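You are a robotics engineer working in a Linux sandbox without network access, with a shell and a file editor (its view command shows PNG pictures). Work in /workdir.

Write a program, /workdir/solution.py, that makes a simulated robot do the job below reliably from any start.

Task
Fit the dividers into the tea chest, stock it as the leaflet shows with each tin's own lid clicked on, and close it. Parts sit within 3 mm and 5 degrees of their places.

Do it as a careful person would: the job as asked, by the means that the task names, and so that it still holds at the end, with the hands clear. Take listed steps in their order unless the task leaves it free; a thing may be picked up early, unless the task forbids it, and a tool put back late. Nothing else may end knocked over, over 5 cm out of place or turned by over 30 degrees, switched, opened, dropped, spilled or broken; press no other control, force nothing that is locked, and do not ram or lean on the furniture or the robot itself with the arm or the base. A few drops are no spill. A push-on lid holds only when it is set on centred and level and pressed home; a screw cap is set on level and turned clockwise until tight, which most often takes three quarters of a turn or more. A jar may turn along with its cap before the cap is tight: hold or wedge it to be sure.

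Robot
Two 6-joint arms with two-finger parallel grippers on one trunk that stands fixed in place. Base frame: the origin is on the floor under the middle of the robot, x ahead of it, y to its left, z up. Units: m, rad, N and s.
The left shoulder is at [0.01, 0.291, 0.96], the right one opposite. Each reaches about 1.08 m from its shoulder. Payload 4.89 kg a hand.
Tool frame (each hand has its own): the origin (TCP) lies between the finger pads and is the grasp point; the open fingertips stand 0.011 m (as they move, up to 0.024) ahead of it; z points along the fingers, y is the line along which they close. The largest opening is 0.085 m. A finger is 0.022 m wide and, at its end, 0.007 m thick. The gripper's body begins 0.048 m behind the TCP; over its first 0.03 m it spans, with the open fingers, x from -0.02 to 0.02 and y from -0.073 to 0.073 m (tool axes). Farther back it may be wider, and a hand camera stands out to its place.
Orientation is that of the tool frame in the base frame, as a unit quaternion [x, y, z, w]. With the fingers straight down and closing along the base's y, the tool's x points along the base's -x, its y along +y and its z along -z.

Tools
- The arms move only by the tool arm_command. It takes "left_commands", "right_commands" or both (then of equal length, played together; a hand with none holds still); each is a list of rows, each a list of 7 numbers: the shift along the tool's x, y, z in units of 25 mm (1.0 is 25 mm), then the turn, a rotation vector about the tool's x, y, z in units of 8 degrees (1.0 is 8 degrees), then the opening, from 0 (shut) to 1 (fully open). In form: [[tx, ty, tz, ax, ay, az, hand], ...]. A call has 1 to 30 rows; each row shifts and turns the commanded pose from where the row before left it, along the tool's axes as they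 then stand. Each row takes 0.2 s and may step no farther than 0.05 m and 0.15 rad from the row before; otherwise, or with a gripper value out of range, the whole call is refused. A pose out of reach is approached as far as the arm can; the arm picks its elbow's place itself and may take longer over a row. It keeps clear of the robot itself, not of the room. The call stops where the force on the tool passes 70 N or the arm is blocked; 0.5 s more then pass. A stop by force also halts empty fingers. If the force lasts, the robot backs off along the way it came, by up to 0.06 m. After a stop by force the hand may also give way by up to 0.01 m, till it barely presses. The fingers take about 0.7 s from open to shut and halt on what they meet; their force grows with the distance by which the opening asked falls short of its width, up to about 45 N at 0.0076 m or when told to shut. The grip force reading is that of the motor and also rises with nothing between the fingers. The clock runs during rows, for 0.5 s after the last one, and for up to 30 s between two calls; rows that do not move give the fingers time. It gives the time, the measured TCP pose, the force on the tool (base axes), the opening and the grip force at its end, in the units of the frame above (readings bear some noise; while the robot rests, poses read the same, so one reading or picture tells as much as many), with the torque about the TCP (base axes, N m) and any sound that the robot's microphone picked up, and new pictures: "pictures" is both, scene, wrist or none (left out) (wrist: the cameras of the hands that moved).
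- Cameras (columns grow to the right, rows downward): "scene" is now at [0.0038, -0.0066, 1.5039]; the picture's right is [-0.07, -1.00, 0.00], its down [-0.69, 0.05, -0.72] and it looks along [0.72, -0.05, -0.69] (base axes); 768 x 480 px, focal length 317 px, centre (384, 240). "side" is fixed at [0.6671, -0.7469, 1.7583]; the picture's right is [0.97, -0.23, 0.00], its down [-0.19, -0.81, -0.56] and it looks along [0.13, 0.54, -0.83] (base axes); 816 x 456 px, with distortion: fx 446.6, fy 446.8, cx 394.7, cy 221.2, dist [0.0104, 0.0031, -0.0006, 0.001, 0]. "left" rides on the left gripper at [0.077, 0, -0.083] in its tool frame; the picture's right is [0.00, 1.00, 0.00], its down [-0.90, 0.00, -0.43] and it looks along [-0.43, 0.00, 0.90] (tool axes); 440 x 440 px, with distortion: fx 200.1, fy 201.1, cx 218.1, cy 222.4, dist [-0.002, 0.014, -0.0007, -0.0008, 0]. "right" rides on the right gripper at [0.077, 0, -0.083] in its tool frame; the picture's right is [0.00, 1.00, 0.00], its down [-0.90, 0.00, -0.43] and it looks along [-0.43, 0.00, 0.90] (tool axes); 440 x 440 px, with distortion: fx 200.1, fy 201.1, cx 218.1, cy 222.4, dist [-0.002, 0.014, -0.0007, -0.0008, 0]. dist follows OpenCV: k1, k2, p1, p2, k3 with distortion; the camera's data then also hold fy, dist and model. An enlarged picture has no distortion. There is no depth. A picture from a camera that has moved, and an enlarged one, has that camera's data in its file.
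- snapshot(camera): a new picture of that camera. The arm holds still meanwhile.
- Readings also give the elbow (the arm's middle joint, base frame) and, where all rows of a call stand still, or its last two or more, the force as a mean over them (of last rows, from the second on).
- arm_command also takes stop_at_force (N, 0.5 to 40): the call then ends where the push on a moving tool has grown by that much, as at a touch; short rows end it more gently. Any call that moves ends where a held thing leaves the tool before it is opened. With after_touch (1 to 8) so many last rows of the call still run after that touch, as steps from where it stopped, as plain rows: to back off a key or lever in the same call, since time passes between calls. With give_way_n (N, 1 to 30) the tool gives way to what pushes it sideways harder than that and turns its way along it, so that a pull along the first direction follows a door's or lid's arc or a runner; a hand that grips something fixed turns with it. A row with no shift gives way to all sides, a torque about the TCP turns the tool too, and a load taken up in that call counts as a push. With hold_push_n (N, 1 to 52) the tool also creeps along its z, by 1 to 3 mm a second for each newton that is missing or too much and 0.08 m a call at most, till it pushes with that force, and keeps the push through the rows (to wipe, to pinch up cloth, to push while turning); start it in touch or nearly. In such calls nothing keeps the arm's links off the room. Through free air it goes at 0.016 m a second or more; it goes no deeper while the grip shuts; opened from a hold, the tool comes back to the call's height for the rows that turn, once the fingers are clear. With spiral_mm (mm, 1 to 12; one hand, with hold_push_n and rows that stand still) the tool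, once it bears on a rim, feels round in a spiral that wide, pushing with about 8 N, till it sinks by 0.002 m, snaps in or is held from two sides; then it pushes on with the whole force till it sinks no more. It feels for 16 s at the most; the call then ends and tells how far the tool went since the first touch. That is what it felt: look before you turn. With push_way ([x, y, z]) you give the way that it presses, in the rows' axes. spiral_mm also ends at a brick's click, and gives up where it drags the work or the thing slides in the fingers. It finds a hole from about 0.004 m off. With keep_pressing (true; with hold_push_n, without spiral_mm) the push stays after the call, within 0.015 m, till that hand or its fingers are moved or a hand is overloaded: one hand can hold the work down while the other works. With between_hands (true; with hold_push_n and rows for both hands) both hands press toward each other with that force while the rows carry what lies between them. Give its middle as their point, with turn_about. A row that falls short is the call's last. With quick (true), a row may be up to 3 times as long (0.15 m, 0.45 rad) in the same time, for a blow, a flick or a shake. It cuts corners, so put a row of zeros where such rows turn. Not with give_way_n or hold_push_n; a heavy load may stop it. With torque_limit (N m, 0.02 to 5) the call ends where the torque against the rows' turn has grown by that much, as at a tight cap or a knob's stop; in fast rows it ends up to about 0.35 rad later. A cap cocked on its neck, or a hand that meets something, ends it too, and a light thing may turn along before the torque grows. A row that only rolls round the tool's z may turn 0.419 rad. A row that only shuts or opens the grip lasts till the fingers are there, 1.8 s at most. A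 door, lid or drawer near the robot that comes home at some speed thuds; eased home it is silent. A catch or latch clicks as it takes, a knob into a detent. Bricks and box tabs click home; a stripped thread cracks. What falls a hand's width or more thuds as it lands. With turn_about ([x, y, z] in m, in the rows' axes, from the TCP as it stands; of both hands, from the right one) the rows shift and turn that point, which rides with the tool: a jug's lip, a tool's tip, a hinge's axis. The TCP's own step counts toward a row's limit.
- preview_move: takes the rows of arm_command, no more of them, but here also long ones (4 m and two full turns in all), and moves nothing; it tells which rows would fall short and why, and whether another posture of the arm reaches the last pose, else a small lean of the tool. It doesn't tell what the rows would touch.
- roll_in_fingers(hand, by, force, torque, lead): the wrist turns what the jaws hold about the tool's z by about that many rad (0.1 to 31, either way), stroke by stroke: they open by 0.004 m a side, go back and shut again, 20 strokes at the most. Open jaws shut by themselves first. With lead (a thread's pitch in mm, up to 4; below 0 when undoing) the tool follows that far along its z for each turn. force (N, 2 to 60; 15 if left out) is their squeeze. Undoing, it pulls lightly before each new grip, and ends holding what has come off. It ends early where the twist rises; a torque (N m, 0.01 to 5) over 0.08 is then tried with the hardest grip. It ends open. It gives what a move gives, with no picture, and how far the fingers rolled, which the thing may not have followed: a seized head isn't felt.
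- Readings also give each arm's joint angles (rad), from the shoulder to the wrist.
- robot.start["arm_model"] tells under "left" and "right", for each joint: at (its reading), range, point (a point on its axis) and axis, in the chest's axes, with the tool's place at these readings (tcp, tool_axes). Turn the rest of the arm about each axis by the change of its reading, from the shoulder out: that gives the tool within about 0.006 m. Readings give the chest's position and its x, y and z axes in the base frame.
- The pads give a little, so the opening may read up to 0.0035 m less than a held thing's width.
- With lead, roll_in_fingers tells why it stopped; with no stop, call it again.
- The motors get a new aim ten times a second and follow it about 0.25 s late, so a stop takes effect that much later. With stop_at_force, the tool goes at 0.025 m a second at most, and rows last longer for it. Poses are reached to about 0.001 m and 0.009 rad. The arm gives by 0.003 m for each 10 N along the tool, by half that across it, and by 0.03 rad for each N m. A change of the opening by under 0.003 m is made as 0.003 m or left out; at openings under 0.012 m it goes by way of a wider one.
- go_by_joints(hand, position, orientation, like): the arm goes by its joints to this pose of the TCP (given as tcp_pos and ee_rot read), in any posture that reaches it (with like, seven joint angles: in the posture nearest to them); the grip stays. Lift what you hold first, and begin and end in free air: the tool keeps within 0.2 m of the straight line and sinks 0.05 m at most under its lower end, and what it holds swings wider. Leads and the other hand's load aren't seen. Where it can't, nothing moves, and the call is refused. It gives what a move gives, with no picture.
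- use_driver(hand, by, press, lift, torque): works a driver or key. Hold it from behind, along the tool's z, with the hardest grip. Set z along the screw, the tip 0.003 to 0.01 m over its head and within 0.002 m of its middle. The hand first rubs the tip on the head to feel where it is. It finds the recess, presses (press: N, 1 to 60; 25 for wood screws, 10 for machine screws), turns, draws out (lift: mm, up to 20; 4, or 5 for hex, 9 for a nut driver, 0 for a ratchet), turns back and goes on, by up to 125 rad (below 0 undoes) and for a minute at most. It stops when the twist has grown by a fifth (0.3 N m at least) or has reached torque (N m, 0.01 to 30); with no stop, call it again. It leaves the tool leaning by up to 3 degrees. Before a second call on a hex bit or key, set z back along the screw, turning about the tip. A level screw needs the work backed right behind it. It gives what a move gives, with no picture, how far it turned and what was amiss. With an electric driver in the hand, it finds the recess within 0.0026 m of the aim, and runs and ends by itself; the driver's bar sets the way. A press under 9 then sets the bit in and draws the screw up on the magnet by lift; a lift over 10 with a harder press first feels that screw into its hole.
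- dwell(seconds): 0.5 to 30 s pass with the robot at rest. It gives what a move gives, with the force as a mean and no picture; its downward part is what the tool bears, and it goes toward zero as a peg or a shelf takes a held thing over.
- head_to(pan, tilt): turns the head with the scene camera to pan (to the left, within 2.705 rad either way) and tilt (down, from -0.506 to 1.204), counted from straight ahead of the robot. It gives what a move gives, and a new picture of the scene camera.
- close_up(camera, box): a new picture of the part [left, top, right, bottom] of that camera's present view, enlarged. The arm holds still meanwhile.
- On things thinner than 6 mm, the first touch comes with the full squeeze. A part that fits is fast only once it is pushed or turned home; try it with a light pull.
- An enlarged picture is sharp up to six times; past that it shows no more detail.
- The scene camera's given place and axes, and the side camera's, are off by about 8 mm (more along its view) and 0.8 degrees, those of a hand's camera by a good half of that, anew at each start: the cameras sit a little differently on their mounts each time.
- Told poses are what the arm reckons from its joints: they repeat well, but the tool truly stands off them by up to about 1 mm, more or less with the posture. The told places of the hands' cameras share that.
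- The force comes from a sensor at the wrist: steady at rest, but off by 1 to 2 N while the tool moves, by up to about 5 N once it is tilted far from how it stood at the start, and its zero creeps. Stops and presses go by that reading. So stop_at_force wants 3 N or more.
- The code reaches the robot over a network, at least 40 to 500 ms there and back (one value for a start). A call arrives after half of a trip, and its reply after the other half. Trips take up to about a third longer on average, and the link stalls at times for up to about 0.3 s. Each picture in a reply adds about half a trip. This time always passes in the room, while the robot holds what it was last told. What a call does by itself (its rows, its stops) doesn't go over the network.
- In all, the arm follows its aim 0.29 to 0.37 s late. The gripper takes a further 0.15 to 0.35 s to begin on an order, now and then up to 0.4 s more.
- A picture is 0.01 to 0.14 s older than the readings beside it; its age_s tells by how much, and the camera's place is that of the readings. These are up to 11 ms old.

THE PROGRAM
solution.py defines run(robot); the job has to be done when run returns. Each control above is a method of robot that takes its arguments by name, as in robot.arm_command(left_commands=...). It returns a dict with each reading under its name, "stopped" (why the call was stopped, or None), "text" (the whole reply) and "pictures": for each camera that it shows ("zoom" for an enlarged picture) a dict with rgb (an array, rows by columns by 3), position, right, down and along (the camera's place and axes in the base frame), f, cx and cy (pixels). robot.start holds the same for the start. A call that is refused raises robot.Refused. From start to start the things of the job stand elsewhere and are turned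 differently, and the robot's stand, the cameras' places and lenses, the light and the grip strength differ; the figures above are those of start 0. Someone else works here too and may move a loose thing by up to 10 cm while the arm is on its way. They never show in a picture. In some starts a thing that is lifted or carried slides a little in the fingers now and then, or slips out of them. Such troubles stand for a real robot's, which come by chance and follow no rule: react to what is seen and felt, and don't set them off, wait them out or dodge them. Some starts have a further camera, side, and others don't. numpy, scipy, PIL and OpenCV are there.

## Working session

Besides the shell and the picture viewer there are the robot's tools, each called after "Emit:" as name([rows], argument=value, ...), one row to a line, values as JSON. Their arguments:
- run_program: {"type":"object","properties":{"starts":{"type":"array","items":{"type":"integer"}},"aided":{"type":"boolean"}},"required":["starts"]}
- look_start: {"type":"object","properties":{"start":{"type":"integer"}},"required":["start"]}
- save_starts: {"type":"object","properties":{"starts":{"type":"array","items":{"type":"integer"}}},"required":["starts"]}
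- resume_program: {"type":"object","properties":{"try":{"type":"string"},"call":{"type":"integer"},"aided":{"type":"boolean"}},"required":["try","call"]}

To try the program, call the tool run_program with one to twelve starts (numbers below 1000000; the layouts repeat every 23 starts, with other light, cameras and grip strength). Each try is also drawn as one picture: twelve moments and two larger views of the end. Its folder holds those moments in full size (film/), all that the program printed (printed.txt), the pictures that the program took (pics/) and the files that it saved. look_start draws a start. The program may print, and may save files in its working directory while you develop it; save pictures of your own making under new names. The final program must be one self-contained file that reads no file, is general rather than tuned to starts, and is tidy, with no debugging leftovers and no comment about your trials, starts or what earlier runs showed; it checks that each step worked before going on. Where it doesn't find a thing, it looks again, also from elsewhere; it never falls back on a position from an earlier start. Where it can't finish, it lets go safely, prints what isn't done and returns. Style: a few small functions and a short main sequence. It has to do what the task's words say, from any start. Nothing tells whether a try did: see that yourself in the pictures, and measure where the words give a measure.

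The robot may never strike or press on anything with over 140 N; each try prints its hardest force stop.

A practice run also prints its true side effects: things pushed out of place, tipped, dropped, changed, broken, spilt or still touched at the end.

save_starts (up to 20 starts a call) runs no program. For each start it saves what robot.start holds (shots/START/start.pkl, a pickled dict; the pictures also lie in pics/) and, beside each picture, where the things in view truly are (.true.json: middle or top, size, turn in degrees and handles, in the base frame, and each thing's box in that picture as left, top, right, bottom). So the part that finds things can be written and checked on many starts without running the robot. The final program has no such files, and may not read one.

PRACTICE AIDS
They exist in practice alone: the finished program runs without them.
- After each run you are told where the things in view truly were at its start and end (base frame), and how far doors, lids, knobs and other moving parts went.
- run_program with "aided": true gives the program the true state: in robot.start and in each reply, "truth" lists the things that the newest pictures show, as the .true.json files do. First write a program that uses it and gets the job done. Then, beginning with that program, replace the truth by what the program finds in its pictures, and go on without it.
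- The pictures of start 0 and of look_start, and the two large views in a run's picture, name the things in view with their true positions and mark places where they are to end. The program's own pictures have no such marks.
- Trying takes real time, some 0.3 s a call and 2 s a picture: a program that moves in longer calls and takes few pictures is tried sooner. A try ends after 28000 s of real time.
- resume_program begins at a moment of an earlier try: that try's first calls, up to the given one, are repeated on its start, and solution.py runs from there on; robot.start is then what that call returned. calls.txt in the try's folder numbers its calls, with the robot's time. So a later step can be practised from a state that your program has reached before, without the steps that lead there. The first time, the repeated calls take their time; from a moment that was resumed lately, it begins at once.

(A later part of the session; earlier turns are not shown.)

Emit:
run_program(starts=[101,102,103,104,105,106,107,108,109,110,111,112])

```text
start 101: the program ran to its end; ended at 2000 s after 814 calls; force stops 0; side effects: none; picture: runs/026_start101/film.png
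truly, at the start (base frame, m): tea chest middle [0.887, 0.08, 0.777], turned -91.0 degrees; long divider middle [0.784, 0.365, 0.768], turned -89.0 degrees; short divider middle [0.683, 0.363, 0.768], turned -89.0 degrees; short divider middle [0.716, 0.364, 0.768], turned -89.0 degrees; short divider middle [0.75, 0.364, 0.768], turned -89.0 degrees; red tea tin middle [0.842, -0.157, 0.768], turned 105.0 degrees; green tea tin middle [0.735, 0.074, 0.768], turned 132.0 degrees; blue tea tin middle [0.973, -0.398, 0.768], turned 56.0 degrees; yellow tea tin middle [0.767, -0.387, 0.768], turned -90.0 degrees; teal tea bag carton middle [0.676, -0.056, 0.77], turned 162.0 degrees; white tea bag carton middle [1.032, -0.128, 0.77], turned 156.0 degrees; purple tea bag carton middle [0.731, -0.245, 0.77], turned -88.0 degrees; orange tea bag carton middle [0.718, -0.473, 0.77], turned 132.0 degrees; tea chest lid middle [1.007, 0.424, 0.757], turned -176.0 degrees; red tin lid middle [0.937, -0.285, 0.745], turned 165.0 degrees; green tin lid middle [1.034, -0.236, 0.745], turned 45.0 degrees
truly, at the end (base frame, m): tea chest middle [0.887, 0.082, 0.777], turned -91.0 degrees; long divider middle [0.888, 0.081, 0.77], turned 89.0 degrees; short divider middle [0.889, 0.139, 0.77], turned -2.0 degrees; short divider middle [0.888, 0.082, 0.77], turned -2.0 degrees; short divider middle [0.886, 0.024, 0.77], turned -1.0 degrees; red tea tin middle [0.917, 0.111, 0.776], turned 154.0 degrees; green tea tin middle [0.915, -0.006, 0.776], turned 78.0 degrees; blue tea tin middle [0.919, 0.166, 0.776], turned 145.0 degrees; yellow tea tin middle [0.916, 0.051, 0.776], turned -86.0 degrees; teal tea bag carton middle [0.859, 0.054, 0.778], turned 179.0 degrees; white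 tea bag carton middle [0.86, 0.169, 0.778], turned 178.0 degrees; purple tea bag carton middle [0.857, -0.005, 0.778], turned -93.0 degrees; orange tea bag carton middle [0.858, 0.111, 0.778], turned 88.0 degrees; tea chest lid middle [0.888, 0.082, 0.826], turned 89.0 degrees; red tin lid middle [0.917, 0.111, 0.802], turned -162.0 degrees; green tin lid middle [0.915, -0.006, 0.802], turned 86.0 degrees

start 102: the program ran to its end; ended at 1579 s after 561 calls; force stops 0; side effects: none; picture: runs/026_start102/film.png
truly, at the start (base frame, m): tea chest middle [0.851, 0.101, 0.777], turned -104.0 degrees; long divider middle [0.725, 0.413, 0.768], turned -99.0 degrees; short divider middle [0.624, 0.429, 0.768], turned -99.0 degrees; short divider middle [0.658, 0.423, 0.768], turned -99.0 degrees; short divider middle [0.691, 0.418, 0.768], turned -99.0 degrees; red tea tin middle [1.081, -0.267, 0.768], turned -118.0 degrees; green tea tin middle [0.619, -0.29, 0.768], turned -90.0 degrees; blue tea tin middle [0.664, -0.188, 0.768], turned 110.0 degrees; yellow tea tin middle [0.68, -0.369, 0.768], turned -95.0 degrees; teal tea bag carton middle [0.797, -0.121, 0.77], turned -68.0 degrees; white tea bag carton middle [0.666, 0.121, 0.77], turned -33.0 degrees; purple tea bag carton middle [0.782, -0.414, 0.77], turned -69.0 degrees; orange tea bag carton middle [0.86, -0.348, 0.77], turned 16.0 degrees; tea chest lid middle [1.02, 0.383, 0.757], turned -4.0 degrees; red tin lid middle [0.988, -0.333, 0.745], turned -120.0 degrees; green tin lid middle [0.709, -0.006, 0.745], turned -14.0 degrees
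truly, at the end (base frame, m): tea chest middle [0.855, 0.101, 0.777], turned -104.0 degrees; long divider middle [0.855, 0.1, 0.77], turned -104.0 degrees; short divider middle [0.841, 0.045, 0.77], turned 165.0 degrees; short divider middle [0.856, 0.101, 0.77], turned 166.0 degrees; short divider middle [0.869, 0.157, 0.77], turned 166.0 degrees; red tea tin middle [0.888, 0.122, 0.776], turned -112.0 degrees; green tea tin middle [0.862, 0.01, 0.776], turned -147.0 degrees; blue tea tin middle [0.904, 0.178, 0.776], turned 132.0 degrees; yellow tea tin middle [0.874, 0.065, 0.776], turned -99.0 degrees; teal tea bag carton middle [0.82, 0.08, 0.778], turned -104.0 degrees; white tea bag carton middle [0.848, 0.193, 0.778], turned -16.0 degrees; purple tea bag carton middle [0.807, 0.023, 0.778], turned -102.0 degrees; orange tea bag carton middle [0.835, 0.137, 0.778], turned -15.0 degrees; tea chest lid middle [0.855, 0.101, 0.826], turned 76.0 degrees; red tin lid middle [0.888, 0.122, 0.802], turned -70.0 degrees; green tin lid middle [0.862, 0.01, 0.802], turned -74.0 degrees

start 103: the program ran to its end; ended at 1273 s after 555 calls; force stops 0; side effects: none; picture: runs/026_start103/film.png
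truly, at the start (base frame, m): tea chest middle [0.744, 0.073, 0.777], turned -152.0 degrees; long divider middle [0.732, 0.32, 0.768], turned -76.0 degrees; short divider middle [0.633, 0.297, 0.768], turned -76.0 degrees; short divider middle [0.666, 0.304, 0.768], turned -76.0 degrees; short divider middle [0.699, 0.312, 0.768], turned -76.0 degrees; red tea tin middle [0.856, -0.134, 0.768], turned 100.0 degrees; green tea tin middle [0.954, -0.422, 0.768], turned 1.0 degrees; blue tea tin middle [0.74, -0.14, 0.768], turned -91.0 degrees; yellow tea tin middle [0.795, -0.333, 0.768], turned -12.0 degrees; teal tea bag carton middle [0.644, -0.121, 0.77], turned 60.0 degrees; white tea bag carton middle [0.7, -0.276, 0.77], turned -21.0 degrees; purple tea bag carton middle [0.673, -0.36, 0.77], turned -37.0 degrees; orange tea bag carton middle [0.67, -0.453, 0.77], turned 20.0 degrees; tea chest lid middle [0.851, 0.396, 0.757], turned -89.0 degrees; red tin lid middle [0.823, -0.248, 0.745], turned 105.0 degrees; green tin lid middle [0.936, 0.064, 0.745], turned 80.0 degrees
truly, at the end (base frame, m): tea chest middle [0.746, 0.068, 0.777], turned -151.0 degrees; long divider middle [0.746, 0.068, 0.77], turned -152.0 degrees; short divider middle [0.746, 0.068, 0.77], turned -62.0 degrees; short divider middle [0.695, 0.041, 0.77], turned -62.0 degrees; short divider middle [0.797, 0.096, 0.77], turned -61.0 degrees; red tea tin middle [0.786, 0.057, 0.776], turned 69.0 degrees; green tea tin middle [0.684, 0.002, 0.776], turned -109.0 degrees; blue tea tin middle [0.836, 0.085, 0.776], turned -107.0 degrees; yellow tea tin middle [0.734, 0.029, 0.776], turned 91.0 degrees; teal tea bag carton middle [0.707, 0.079, 0.778], turned 29.0 degrees; white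 tea bag carton middle [0.807, 0.136, 0.778], turned 28.0 degrees; purple tea bag carton middle [0.656, 0.052, 0.778], turned -61.0 degrees; orange tea bag carton middle [0.758, 0.107, 0.778], turned -61.0 degrees; tea chest lid middle [0.745, 0.068, 0.826], turned -152.0 degrees; red tin lid middle [0.786, 0.057, 0.802], turned 73.0 degrees; green tin lid middle [0.684, 0.002, 0.802], turned -11.0 degrees

start 104: the program ran to its end; ended at 1453 s after 700 calls; force stops 0; side effects: none; picture: runs/026_start104/film.png
truly, at the start (base frame, m): tea chest middle [0.743, 0.104, 0.777], turned -179.0 degrees; long divider middle [0.758, 0.35, 0.768], turned -97.0 degrees; short divider middle [0.657, 0.363, 0.768], turned -97.0 degrees; short divider middle [0.69, 0.359, 0.768], turned -97.0 degrees; short divider middle [0.724, 0.354, 0.768], turned -97.0 degrees; red tea tin middle [0.7, 0.244, 0.768], turned -89.0 degrees; green tea tin middle [0.63, -0.376, 0.768], turned 109.0 degrees; blue tea tin middle [0.75, -0.027, 0.768], turned 58.0 degrees; yellow tea tin middle [0.892, -0.346, 0.768], turned -81.0 degrees; teal tea bag carton middle [0.671, -0.155, 0.77], turned -144.0 degrees; white tea bag carton middle [0.633, -0.29, 0.77], turned -172.0 degrees; purple tea bag carton middle [0.728, -0.349, 0.77], turned -73.0 degrees; orange tea bag carton middle [0.855, -0.414, 0.77], turned -93.0 degrees; tea chest lid middle [0.878, 0.412, 0.757], turned -92.0 degrees; red tin lid middle [0.872, -0.075, 0.745], turned -134.0 degrees; green tin lid middle [0.967, -0.263, 0.745], turned -93.0 degrees
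truly, at the end (base frame, m): tea chest middle [0.743, 0.107, 0.777], turned -178.0 degrees; long divider middle [0.743, 0.107, 0.77], turned -178.0 degrees; short divider middle [0.685, 0.106, 0.77], turned -88.0 degrees; short divider middle [0.743, 0.107, 0.77], turned -88.0 degrees; short divider middle [0.801, 0.108, 0.77], turned -88.0 degrees; red tea tin middle [0.774, 0.079, 0.776], turned -144.0 degrees; green tea tin middle [0.658, 0.076, 0.776], turned 166.0 degrees; blue tea tin middle [0.831, 0.082, 0.776], turned 14.0 degrees; yellow tea tin middle [0.716, 0.077, 0.776], turned -136.0 degrees; teal tea bag carton middle [0.713, 0.134, 0.778], turned -86.0 degrees; white tea bag carton middle [0.83, 0.14, 0.778], turned -178.0 degrees; purple tea bag carton middle [0.656, 0.134, 0.778], turned -88.0 degrees; orange tea bag carton middle [0.77, 0.136, 0.778], turned -178.0 degrees; tea chest lid middle [0.743, 0.107, 0.826], turned -178.0 degrees; red tin lid middle [0.774, 0.079, 0.802], turned -11.0 degrees; green tin lid middle [0.658, 0.076, 0.802], turned -58.0 degrees

start 105: the program ran to its end; ended at 1534 s after 569 calls; force stops 0; side effects: none; picture: runs/026_start105/film.png
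truly, at the start (base frame, m): tea chest middle [0.801, 0.043, 0.777], turned -93.0 degrees; long divider middle [0.758, 0.38, 0.768], turned -94.0 degrees; short divider middle [0.656, 0.387, 0.768], turned -94.0 degrees; short divider middle [0.69, 0.384, 0.768], turned -94.0 degrees; short divider middle [0.724, 0.382, 0.768], turned -94.0 degrees; red tea tin middle [0.976, -0.168, 0.768], turned 57.0 degrees; green tea tin middle [0.733, -0.137, 0.768], turned -129.0 degrees; blue tea tin middle [0.635, -0.137, 0.768], turned -20.0 degrees; yellow tea tin middle [0.872, -0.234, 0.768], turned 61.0 degrees; teal tea bag carton middle [0.659, 0.159, 0.77], turned -62.0 degrees; white tea bag carton middle [0.663, -0.048, 0.77], turned 162.0 degrees; purple tea bag carton middle [0.962, -0.273, 0.77], turned -59.0 degrees; orange tea bag carton middle [0.655, -0.304, 0.77], turned -82.0 degrees; tea chest lid middle [0.894, 0.331, 0.757], turned -90.0 degrees; red tin lid middle [0.989, -0.457, 0.745], turned -33.0 degrees; green tin lid middle [0.873, -0.151, 0.745], turned -128.0 degrees
truly, at the end (base frame, m): tea chest middle [0.825, 0.027, 0.777], turned -94.0 degrees; long divider middle [0.825, 0.027, 0.77], turned -94.0 degrees; short divider middle [0.821, -0.031, 0.77], turned 176.0 degrees; short divider middle [0.824, 0.027, 0.77], turned 176.0 degrees; short divider middle [0.829, 0.084, 0.77], turned 176.0 degrees; red tea tin middle [0.856, 0.054, 0.776], turned 83.0 degrees; green tea tin middle [0.848, -0.06, 0.776], turned -174.0 degrees; blue tea tin middle [0.86, 0.11, 0.776], turned 13.0 degrees; yellow tea tin middle [0.851, -0.003, 0.776], turned 25.0 degrees; teal tea bag carton middle [0.659, 0.159, 0.77], turned -62.0 degrees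; white tea bag carton middle [0.663, -0.048, 0.77], turned 162.0 degrees; purple tea bag carton middle [0.962, -0.273, 0.77], turned -59.0 degrees; orange tea bag carton middle [0.655, -0.304, 0.77], turned -82.0 degrees; tea chest lid middle [0.894, 0.331, 0.757], turned -90.0 degrees; red tin lid middle [0.856, 0.054, 0.802], turned -20.0 degrees; green tin lid middle [0.848, -0.06, 0.802], turned -123.0 degrees
Stopped: the yellow tin lid could not be fitted. Not in place: tea chest lid, white tea bag carton, orange tea bag carton, teal tea bag carton, purple tea bag carton, yellow tin lid.

start 106: the program ran to its end; ended at 1475 s after 612 calls; force stops 0; side effects: none; picture: runs/026_start106/film.png
truly, at the start (base frame, m): tea chest middle [0.858, 0.15, 0.777], turned -86.0 degrees; long divider middle [0.79, 0.409, 0.768], turned -125.0 degrees; short divider middle [0.706, 0.467, 0.768], turned -125.0 degrees; short divider middle [0.734, 0.448, 0.768], turned -125.0 degrees; short divider middle [0.762, 0.428, 0.768], turned -125.0 degrees; red tea tin middle [0.898, -0.23, 0.768], turned 170.0 degrees; green tea tin middle [1.027, 0.14, 0.768], turned -108.0 degrees; blue tea tin middle [0.966, -0.331, 0.768], turned 81.0 degrees; yellow tea tin middle [0.665, -0.372, 0.768], turned -171.0 degrees; teal tea bag carton middle [0.686, -0.039, 0.77], turned 142.0 degrees; white tea bag carton middle [0.728, 0.072, 0.77], turned 79.0 degrees; purple tea bag carton middle [0.709, -0.22, 0.77], turned 7.0 degrees; orange tea bag carton middle [0.953, -0.132, 0.77], turned 56.0 degrees; tea chest lid middle [0.965, 0.501, 0.757], turned -88.0 degrees; red tin lid middle [0.785, -0.301, 0.745], turned -99.0 degrees; green tin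 lid middle [1.043, -0.041, 0.745], turned 123.0 degrees
truly, at the end (base frame, m): tea chest middle [0.858, 0.152, 0.777], turned -85.0 degrees; long divider middle [0.858, 0.151, 0.77], turned -85.0 degrees; short divider middle [0.863, 0.094, 0.77], turned -174.0 degrees; short divider middle [0.858, 0.152, 0.77], turned -174.0 degrees; short divider middle [0.853, 0.209, 0.77], turned -174.0 degrees; red tea tin middle [0.885, 0.182, 0.776], turned -170.0 degrees; green tea tin middle [0.893, 0.068, 0.776], turned -140.0 degrees; blue tea tin middle [0.88, 0.24, 0.776], turned 132.0 degrees; yellow tea tin middle [0.89, 0.125, 0.776], turned -148.0 degrees; teal tea bag carton middle [0.834, 0.12, 0.778], turned -173.0 degrees; white tea bag carton middle [0.821, 0.236, 0.778], turned 98.0 degrees; purple tea bag carton middle [0.837, 0.062, 0.778], turned 7.0 degrees; orange tea bag carton middle [0.827, 0.177, 0.778], turned 97.0 degrees; tea chest lid middle [0.858, 0.151, 0.826], turned -85.0 degrees; red tin lid middle [0.885, 0.182, 0.802], turned -99.0 degrees; green tin lid middle [0.893, 0.068, 0.802], turned 134.0 degrees

start 107: the program ran to its end; ended at 1403 s after 597 calls; force stops 0; side effects: none; picture: runs/026_start107/film.png
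truly, at the start (base frame, m): tea chest middle [0.831, 0.102, 0.777], turned 39.0 degrees; long divider middle [0.743, 0.383, 0.768], turned -91.0 degrees; short divider middle [0.641, 0.386, 0.768], turned -91.0 degrees; short divider middle [0.675, 0.385, 0.768], turned -91.0 degrees; short divider middle [0.709, 0.384, 0.768], turned -91.0 degrees; red tea tin middle [1.019, -0.25, 0.768], turned 44.0 degrees; green tea tin middle [0.643, 0.016, 0.768], turned 64.0 degrees; blue tea tin middle [0.959, -0.163, 0.768], turned -78.0 degrees; yellow tea tin middle [0.851, -0.366, 0.768], turned -54.0 degrees; teal tea bag carton middle [0.931, -0.246, 0.77], turned -166.0 degrees; white tea bag carton middle [0.636, -0.253, 0.77], turned -146.0 degrees; purple tea bag carton middle [0.642, -0.367, 0.77], turned -18.0 degrees; orange tea bag carton middle [0.719, -0.387, 0.77], turned 109.0 degrees; tea chest lid middle [0.911, 0.482, 0.757], turned 172.0 degrees; red tin lid middle [0.848, -0.162, 0.745], turned -142.0 degrees; green tin lid middle [0.828, -0.279, 0.745], turned 151.0 degrees
truly, at the end (base frame, m): tea chest middle [0.83, 0.105, 0.777], turned 39.0 degrees; long divider middle [0.83, 0.105, 0.77], turned -141.0 degrees; short divider middle [0.83, 0.105, 0.77], turned -51.0 degrees; short divider middle [0.875, 0.142, 0.77], turned -52.0 degrees; short divider middle [0.786, 0.069, 0.77], turned -51.0 degrees; red tea tin middle [0.79, 0.11, 0.776], turned 12.0 degrees; green tea tin middle [0.88, 0.182, 0.776], turned 148.0 degrees; blue tea tin middle [0.745, 0.072, 0.776], turned 73.0 degrees; yellow tea tin middle [0.836, 0.145, 0.776], turned -73.0 degrees; teal tea bag carton middle [0.87, 0.1, 0.778], turned -141.0 degrees; white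 tea bag carton middle [0.78, 0.028, 0.778], turned -142.0 degrees; purple tea bag carton middle [0.917, 0.138, 0.778], turned -53.0 degrees; orange tea bag carton middle [0.826, 0.066, 0.778], turned 38.0 degrees; tea chest lid middle [0.83, 0.107, 0.826], turned -141.0 degrees; red tin lid middle [0.79, 0.11, 0.802], turned -171.0 degrees; green tin lid middle [0.88, 0.182, 0.802], turned 98.0 degrees

start 108: the program ran to its end; ended at 1409 s after 601 calls; force stops 0; side effects: none; picture: runs/026_start108/film.png
truly, at the start (base frame, m): tea chest middle [0.874, 0.218, 0.777], turned -98.0 degrees; long divider middle [0.822, 0.534, 0.768], turned -103.0 degrees; short divider middle [0.723, 0.557, 0.768], turned -103.0 degrees; short divider middle [0.756, 0.549, 0.768], turned -103.0 degrees; short divider middle [0.789, 0.542, 0.768], turned -103.0 degrees; red tea tin middle [0.882, 0.039, 0.768], turned -2.0 degrees; green tea tin middle [0.756, -0.282, 0.768], turned -118.0 degrees; blue tea tin middle [0.896, -0.181, 0.768], turned 146.0 degrees; yellow tea tin middle [0.839, -0.099, 0.768], turned 23.0 degrees; teal tea bag carton middle [0.709, 0.292, 0.77], turned 10.0 degrees; white tea bag carton middle [0.729, 0.179, 0.77], turned 3.0 degrees; purple tea bag carton middle [1.013, 0.003, 0.77], turned -170.0 degrees; orange tea bag carton middle [0.793, -0.009, 0.77], turned 137.0 degrees; tea chest lid middle [0.964, 0.517, 0.757], turned -97.0 degrees; red tin lid middle [0.693, 0.057, 0.745], turned 23.0 degrees; green tin lid middle [1.011, 0.261, 0.745], turned -159.0 degrees
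truly, at the end (base frame, m): tea chest middle [0.877, 0.219, 0.777], turned -97.0 degrees; long divider middle [0.876, 0.219, 0.77], turned -97.0 degrees; short divider middle [0.876, 0.218, 0.77], turned 173.0 degrees; short divider middle [0.869, 0.162, 0.77], turned 173.0 degrees; short divider middle [0.884, 0.277, 0.77], turned 173.0 degrees; red tea tin middle [0.908, 0.245, 0.776], turned -35.0 degrees; green tea tin middle [0.896, 0.131, 0.776], turned -130.0 degrees; blue tea tin middle [0.915, 0.302, 0.776], turned -178.0 degrees; yellow tea tin middle [0.901, 0.186, 0.776], turned 80.0 degrees; teal tea bag carton middle [0.843, 0.192, 0.778], turned -6.0 degrees; white tea bag carton middle [0.858, 0.309, 0.778], turned -6.0 degrees; purple tea bag carton middle [0.838, 0.136, 0.778], turned 174.0 degrees; orange tea bag carton middle [0.851, 0.251, 0.778], turned 174.0 degrees; tea chest lid middle [0.876, 0.22, 0.826], turned -97.0 degrees; red tin lid middle [0.908, 0.245, 0.802], turned 42.0 degrees; green tin lid middle [0.896, 0.131, 0.802], turned 160.0 degrees

start 109: the program ran to its end; ended at 1340 s after 627 calls; force stops 0; side effects: none; picture: runs/026_start109/film.png
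truly, at the start (base frame, m): tea chest middle [0.818, 0.164, 0.777], turned -93.0 degrees; long divider middle [0.756, 0.452, 0.768], turned -75.0 degrees; short divider middle [0.658, 0.425, 0.768], turned -75.0 degrees; short divider middle [0.691, 0.434, 0.768], turned -75.0 degrees; short divider middle [0.723, 0.443, 0.768], turned -75.0 degrees; red tea tin middle [0.801, -0.269, 0.768], turned 17.0 degrees; green tea tin middle [0.891, -0.19, 0.768], turned -132.0 degrees; blue tea tin middle [0.742, -0.192, 0.768], turned -112.0 degrees; yellow tea tin middle [0.883, -0.071, 0.768], turned -120.0 degrees; teal tea bag carton middle [0.685, -0.022, 0.77], turned 77.0 degrees; white tea bag carton middle [0.686, 0.165, 0.77], turned -16.0 degrees; purple tea bag carton middle [0.649, -0.189, 0.77], turned -94.0 degrees; orange tea bag carton middle [0.691, -0.101, 0.77], turned 71.0 degrees; tea chest lid middle [0.956, 0.452, 0.757], turned -83.0 degrees; red tin lid middle [0.707, -0.375, 0.745], turned -141.0 degrees; green tin lid middle [0.949, 0.148, 0.745], turned 125.0 degrees
truly, at the end (base frame, m): tea chest middle [0.822, 0.163, 0.777], turned -94.0 degrees; long divider middle [0.822, 0.163, 0.77], turned -94.0 degrees; short divider middle [0.826, 0.221, 0.77], turned -4.0 degrees; short divider middle [0.819, 0.105, 0.77], turned -4.0 degrees; short divider middle [0.821, 0.163, 0.77], turned -4.0 degrees; red tea tin middle [0.852, 0.19, 0.776], turned 22.0 degrees; green tea tin middle [0.846, 0.076, 0.776], turned -150.0 degrees; blue tea tin middle [0.857, 0.247, 0.776], turned -68.0 degrees; yellow tea tin middle [0.85, 0.133, 0.776], turned -135.0 degrees; teal tea bag carton middle [0.792, 0.137, 0.778], turned 86.0 degrees;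 white tea bag carton middle [0.799, 0.253, 0.778], turned -2.0 degrees; purple tea bag carton middle [0.788, 0.078, 0.778], turned -94.0 degrees; orange tea bag carton middle [0.795, 0.196, 0.778], turned -4.0 degrees; tea chest lid middle [0.821, 0.164, 0.826], turned -94.0 degrees; red tin lid middle [0.852, 0.19, 0.802], turned -112.0 degrees; green tin lid middle [0.846, 0.076, 0.802], turned 89.0 degrees

start 110: the program ran to its end; ended at 1506 s after 577 calls; force stops 0; side effects: none; picture: runs/026_start110/film.png
truly, at the start (base frame, m): tea chest middle [0.837, 0.1, 0.777], turned -85.0 degrees; long divider middle [0.729, 0.414, 0.768], turned -86.0 degrees; short divider middle [0.627, 0.408, 0.768], turned -86.0 degrees; short divider middle [0.661, 0.41, 0.768], turned -86.0 degrees; short divider middle [0.695, 0.412, 0.768], turned -86.0 degrees; red tea tin middle [0.645, -0.024, 0.768], turned 152.0 degrees; green tea tin middle [0.868, -0.101, 0.768], turned 24.0 degrees; blue tea tin middle [0.631, -0.179, 0.768], turned -71.0 degrees; yellow tea tin middle [0.944, -0.428, 0.768], turned -180.0 degrees; teal tea bag carton middle [0.968, 0.109, 0.77], turned 91.0 degrees; white tea bag carton middle [0.793, -0.353, 0.77], turned 41.0 degrees; purple tea bag carton middle [0.649, 0.158, 0.77], turned -86.0 degrees; orange tea bag carton middle [0.702, -0.357, 0.77], turned -154.0 degrees; tea chest lid middle [1.01, 0.478, 0.757], turned -117.0 degrees; red tin lid middle [1.049, -0.222, 0.745], turned 174.0 degrees; green tin lid middle [0.765, -0.095, 0.745], turned 123.0 degrees
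truly, at the end (base frame, m): tea chest middle [0.838, 0.093, 0.777], turned -85.0 degrees; long divider middle [0.838, 0.093, 0.77], turned -84.0 degrees; short divider middle [0.844, 0.035, 0.77], turned 6.0 degrees; short divider middle [0.838, 0.093, 0.77], turned 6.0 degrees; short divider middle [0.832, 0.151, 0.77], turned 6.0 degrees; red tea tin middle [0.864, 0.123, 0.776], turned 123.0 degrees; green tea tin middle [0.874, 0.008, 0.776], turned 17.0 degrees; blue tea tin middle [0.86, 0.181, 0.776], turned -27.0 degrees; yellow tea tin middle [0.869, 0.066, 0.776], turned -144.0 degrees; teal tea bag carton middle [0.811, 0.06, 0.778], turned 98.0 degrees; white tea bag carton middle [0.8, 0.177, 0.778], turned 6.0 degrees; purple tea bag carton middle [0.816, 0.003, 0.778], turned -81.0 degrees; orange tea bag carton middle [0.806, 0.118, 0.778], turned -172.0 degrees; tea chest lid middle [0.838, 0.092, 0.826], turned -84.0 degrees; red tin lid middle [0.864, 0.123, 0.802], turned -174.0 degrees; green tin lid middle [0.874, 0.008, 0.802], turned 72.0 degrees

start 111: the program ran to its end; ended at 1462 s after 559 calls; force stops 0; side effects: none; picture: runs/026_start111/film.png
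truly, at the start (base frame, m): tea chest middle [0.846, 0.07, 0.777], turned 18.0 degrees; long divider middle [0.739, 0.366, 0.768], turned -101.0 degrees; short divider middle [0.639, 0.385, 0.768], turned -101.0 degrees; short divider middle [0.672, 0.379, 0.768], turned -101.0 degrees; short divider middle [0.706, 0.372, 0.768], turned -101.0 degrees; red tea tin middle [0.647, 0.209, 0.768], turned 164.0 degrees; green tea tin middle [0.785, -0.312, 0.768], turned -157.0 degrees; blue tea tin middle [0.639, -0.273, 0.768], turned 79.0 degrees; yellow tea tin middle [0.852, -0.101, 0.768], turned -161.0 degrees; teal tea bag carton middle [0.642, -0.014, 0.77], turned 6.0 degrees; white tea bag carton middle [0.77, -0.11, 0.77], turned 54.0 degrees; purple tea bag carton middle [0.852, -0.224, 0.77], turned -147.0 degrees; orange tea bag carton middle [0.742, -0.425, 0.77], turned -76.0 degrees; tea chest lid middle [1.023, 0.466, 0.757], turned -40.0 degrees; red tin lid middle [1.095, -0.188, 0.745], turned -70.0 degrees; green tin lid middle [0.681, -0.134, 0.745], turned -1.0 degrees
truly, at the end (base frame, m): tea chest middle [0.847, 0.074, 0.777], turned 18.0 degrees; long divider middle [0.847, 0.074, 0.77], turned -162.0 degrees; short divider middle [0.902, 0.092, 0.77], turned -72.0 degrees; short divider middle [0.847, 0.074, 0.77], turned -72.0 degrees; short divider middle [0.793, 0.056, 0.77], turned -72.0 degrees; red tea tin middle [0.81, 0.093, 0.776], turned 121.0 degrees; green tea tin middle [0.921, 0.127, 0.776], turned -61.0 degrees; blue tea tin middle [0.757, 0.074, 0.776], turned 50.0 degrees; yellow tea tin middle [0.867, 0.111, 0.776], turned 110.0 degrees; teal tea bag carton middle [0.884, 0.058, 0.778], turned -71.0 degrees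; white tea bag carton middle [0.773, 0.021, 0.778], turned 17.0 degrees; purple tea bag carton middle [0.939, 0.074, 0.778], turned -162.0 degrees; orange tea bag carton middle [0.829, 0.037, 0.778], turned -162.0 degrees; tea chest lid middle [0.847, 0.074, 0.826], turned 18.0 degrees; red tin lid middle [0.81, 0.093, 0.802], turned -137.0 degrees; green tin lid middle [0.921, 0.127, 0.802], turned 73.0 degrees

start 112: the program ran to its end; ended at 1335 s after 518 calls; force stops 0; side effects: none; picture: runs/026_start112/film.png
truly, at the start (base frame, m): tea chest middle [0.808, 0.147, 0.777], turned -91.0 degrees; long divider middle [0.767, 0.444, 0.768], turned -100.0 degrees; short divider middle [0.667, 0.461, 0.768], turned -100.0 degrees; short divider middle [0.7, 0.455, 0.768], turned -100.0 degrees; short divider middle [0.734, 0.449, 0.768], turned -100.0 degrees; red tea tin middle [0.978, 0.112, 0.768], turned 13.0 degrees; green tea tin middle [0.897, -0.293, 0.768], turned 76.0 degrees; blue tea tin middle [1.047, -0.238, 0.768], turned -104.0 degrees; yellow tea tin middle [0.96, -0.128, 0.768], turned -104.0 degrees; teal tea bag carton middle [0.679, -0.11, 0.77], turned 152.0 degrees; white tea bag carton middle [0.644, 0.264, 0.77], turned 180.0 degrees; purple tea bag carton middle [0.679, -0.253, 0.77], turned -169.0 degrees; orange tea bag carton middle [0.766, -0.214, 0.77], turned 66.0 degrees; tea chest lid middle [0.905, 0.49, 0.757], turned -103.0 degrees; red tin lid middle [0.882, -0.138, 0.745], turned -100.0 degrees; green tin lid middle [0.904, -0.046, 0.745], turned 31.0 degrees
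truly, at the end (base frame, m): tea chest middle [0.813, 0.147, 0.777], turned -91.0 degrees; long divider middle [0.813, 0.147, 0.77], turned -91.0 degrees; short divider middle [0.812, 0.089, 0.77], turned 178.0 degrees; short divider middle [0.813, 0.146, 0.77], turned 179.0 degrees; short divider middle [0.814, 0.205, 0.77], turned 179.0 degrees; red tea tin middle [0.842, 0.175, 0.776], turned 45.0 degrees; green tea tin middle [0.84, 0.061, 0.776], turned 26.0 degrees; blue tea tin middle [0.845, 0.233, 0.776], turned -69.0 degrees; yellow tea tin middle [0.843, 0.117, 0.776], turned -109.0 degrees; teal tea bag carton middle [0.786, 0.118, 0.778], turned 178.0 degrees; white tea bag carton middle [0.785, 0.234, 0.778], turned 179.0 degrees; purple tea bag carton middle [0.782, 0.06, 0.778], turned 178.0 degrees; orange tea bag carton middle [0.783, 0.177, 0.778], turned 89.0 degrees; tea chest lid middle [0.813, 0.148, 0.826], turned -91.0 degrees; red tin lid middle [0.842, 0.175, 0.802], turned -87.0 degrees; green tin lid middle [0.84, 0.061, 0.802], turned 35.0 degrees
```

```bash
cd /workdir; cat runs/026_*/printed.txt; ls runs/026_start105 runs/026_start105/film; ls runs/026_start105/pics/*.png | wc -l; python3 - <<'E'
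import glob
from PIL import Image, ImageDraw
fs=sorted(glob.glob('/workdir/runs/026_start105/pics/*.png'),key=lambda f:int(f.split('/')[-1].split('_')[0]))
print([f.split('/')[-1] for f in fs[-3:]])
fs=fs[-96:]
W=Image.new('RGB',(12*160,8*160))
for i,f in enumerate(fs):
    im=Image.open(f).convert('RGB').resize((160,160)); ImageDraw.Draw(im).text((2,2),f.split('/')[-1].split('_')[0],fill='yellow'); W.paste(im,(i%12*160,i//12*160))
W.save('/tmp/a.png')
E
```

```text
Stopped: the yellow tin lid could not be fitted. Not in place: tea chest lid, white tea bag carton, orange tea bag carton, teal tea bag carton, purple tea bag carton, yellow tin lid.
runs/026_start105:
calls.txt
film
film.png
pics
printed.txt
solution.py

runs/026_start105/film:
00_0s.png
01_41s.png
02_91s.png
03_144s.png
04_226s.png
05_332s.png
06_520s.png
07_733s.png
08_965s.png
09_1139s.png
10_1335s.png
11_1534s.png
246
['619_zoom.png', '620_zoom.png', '621_zoom.png']
```

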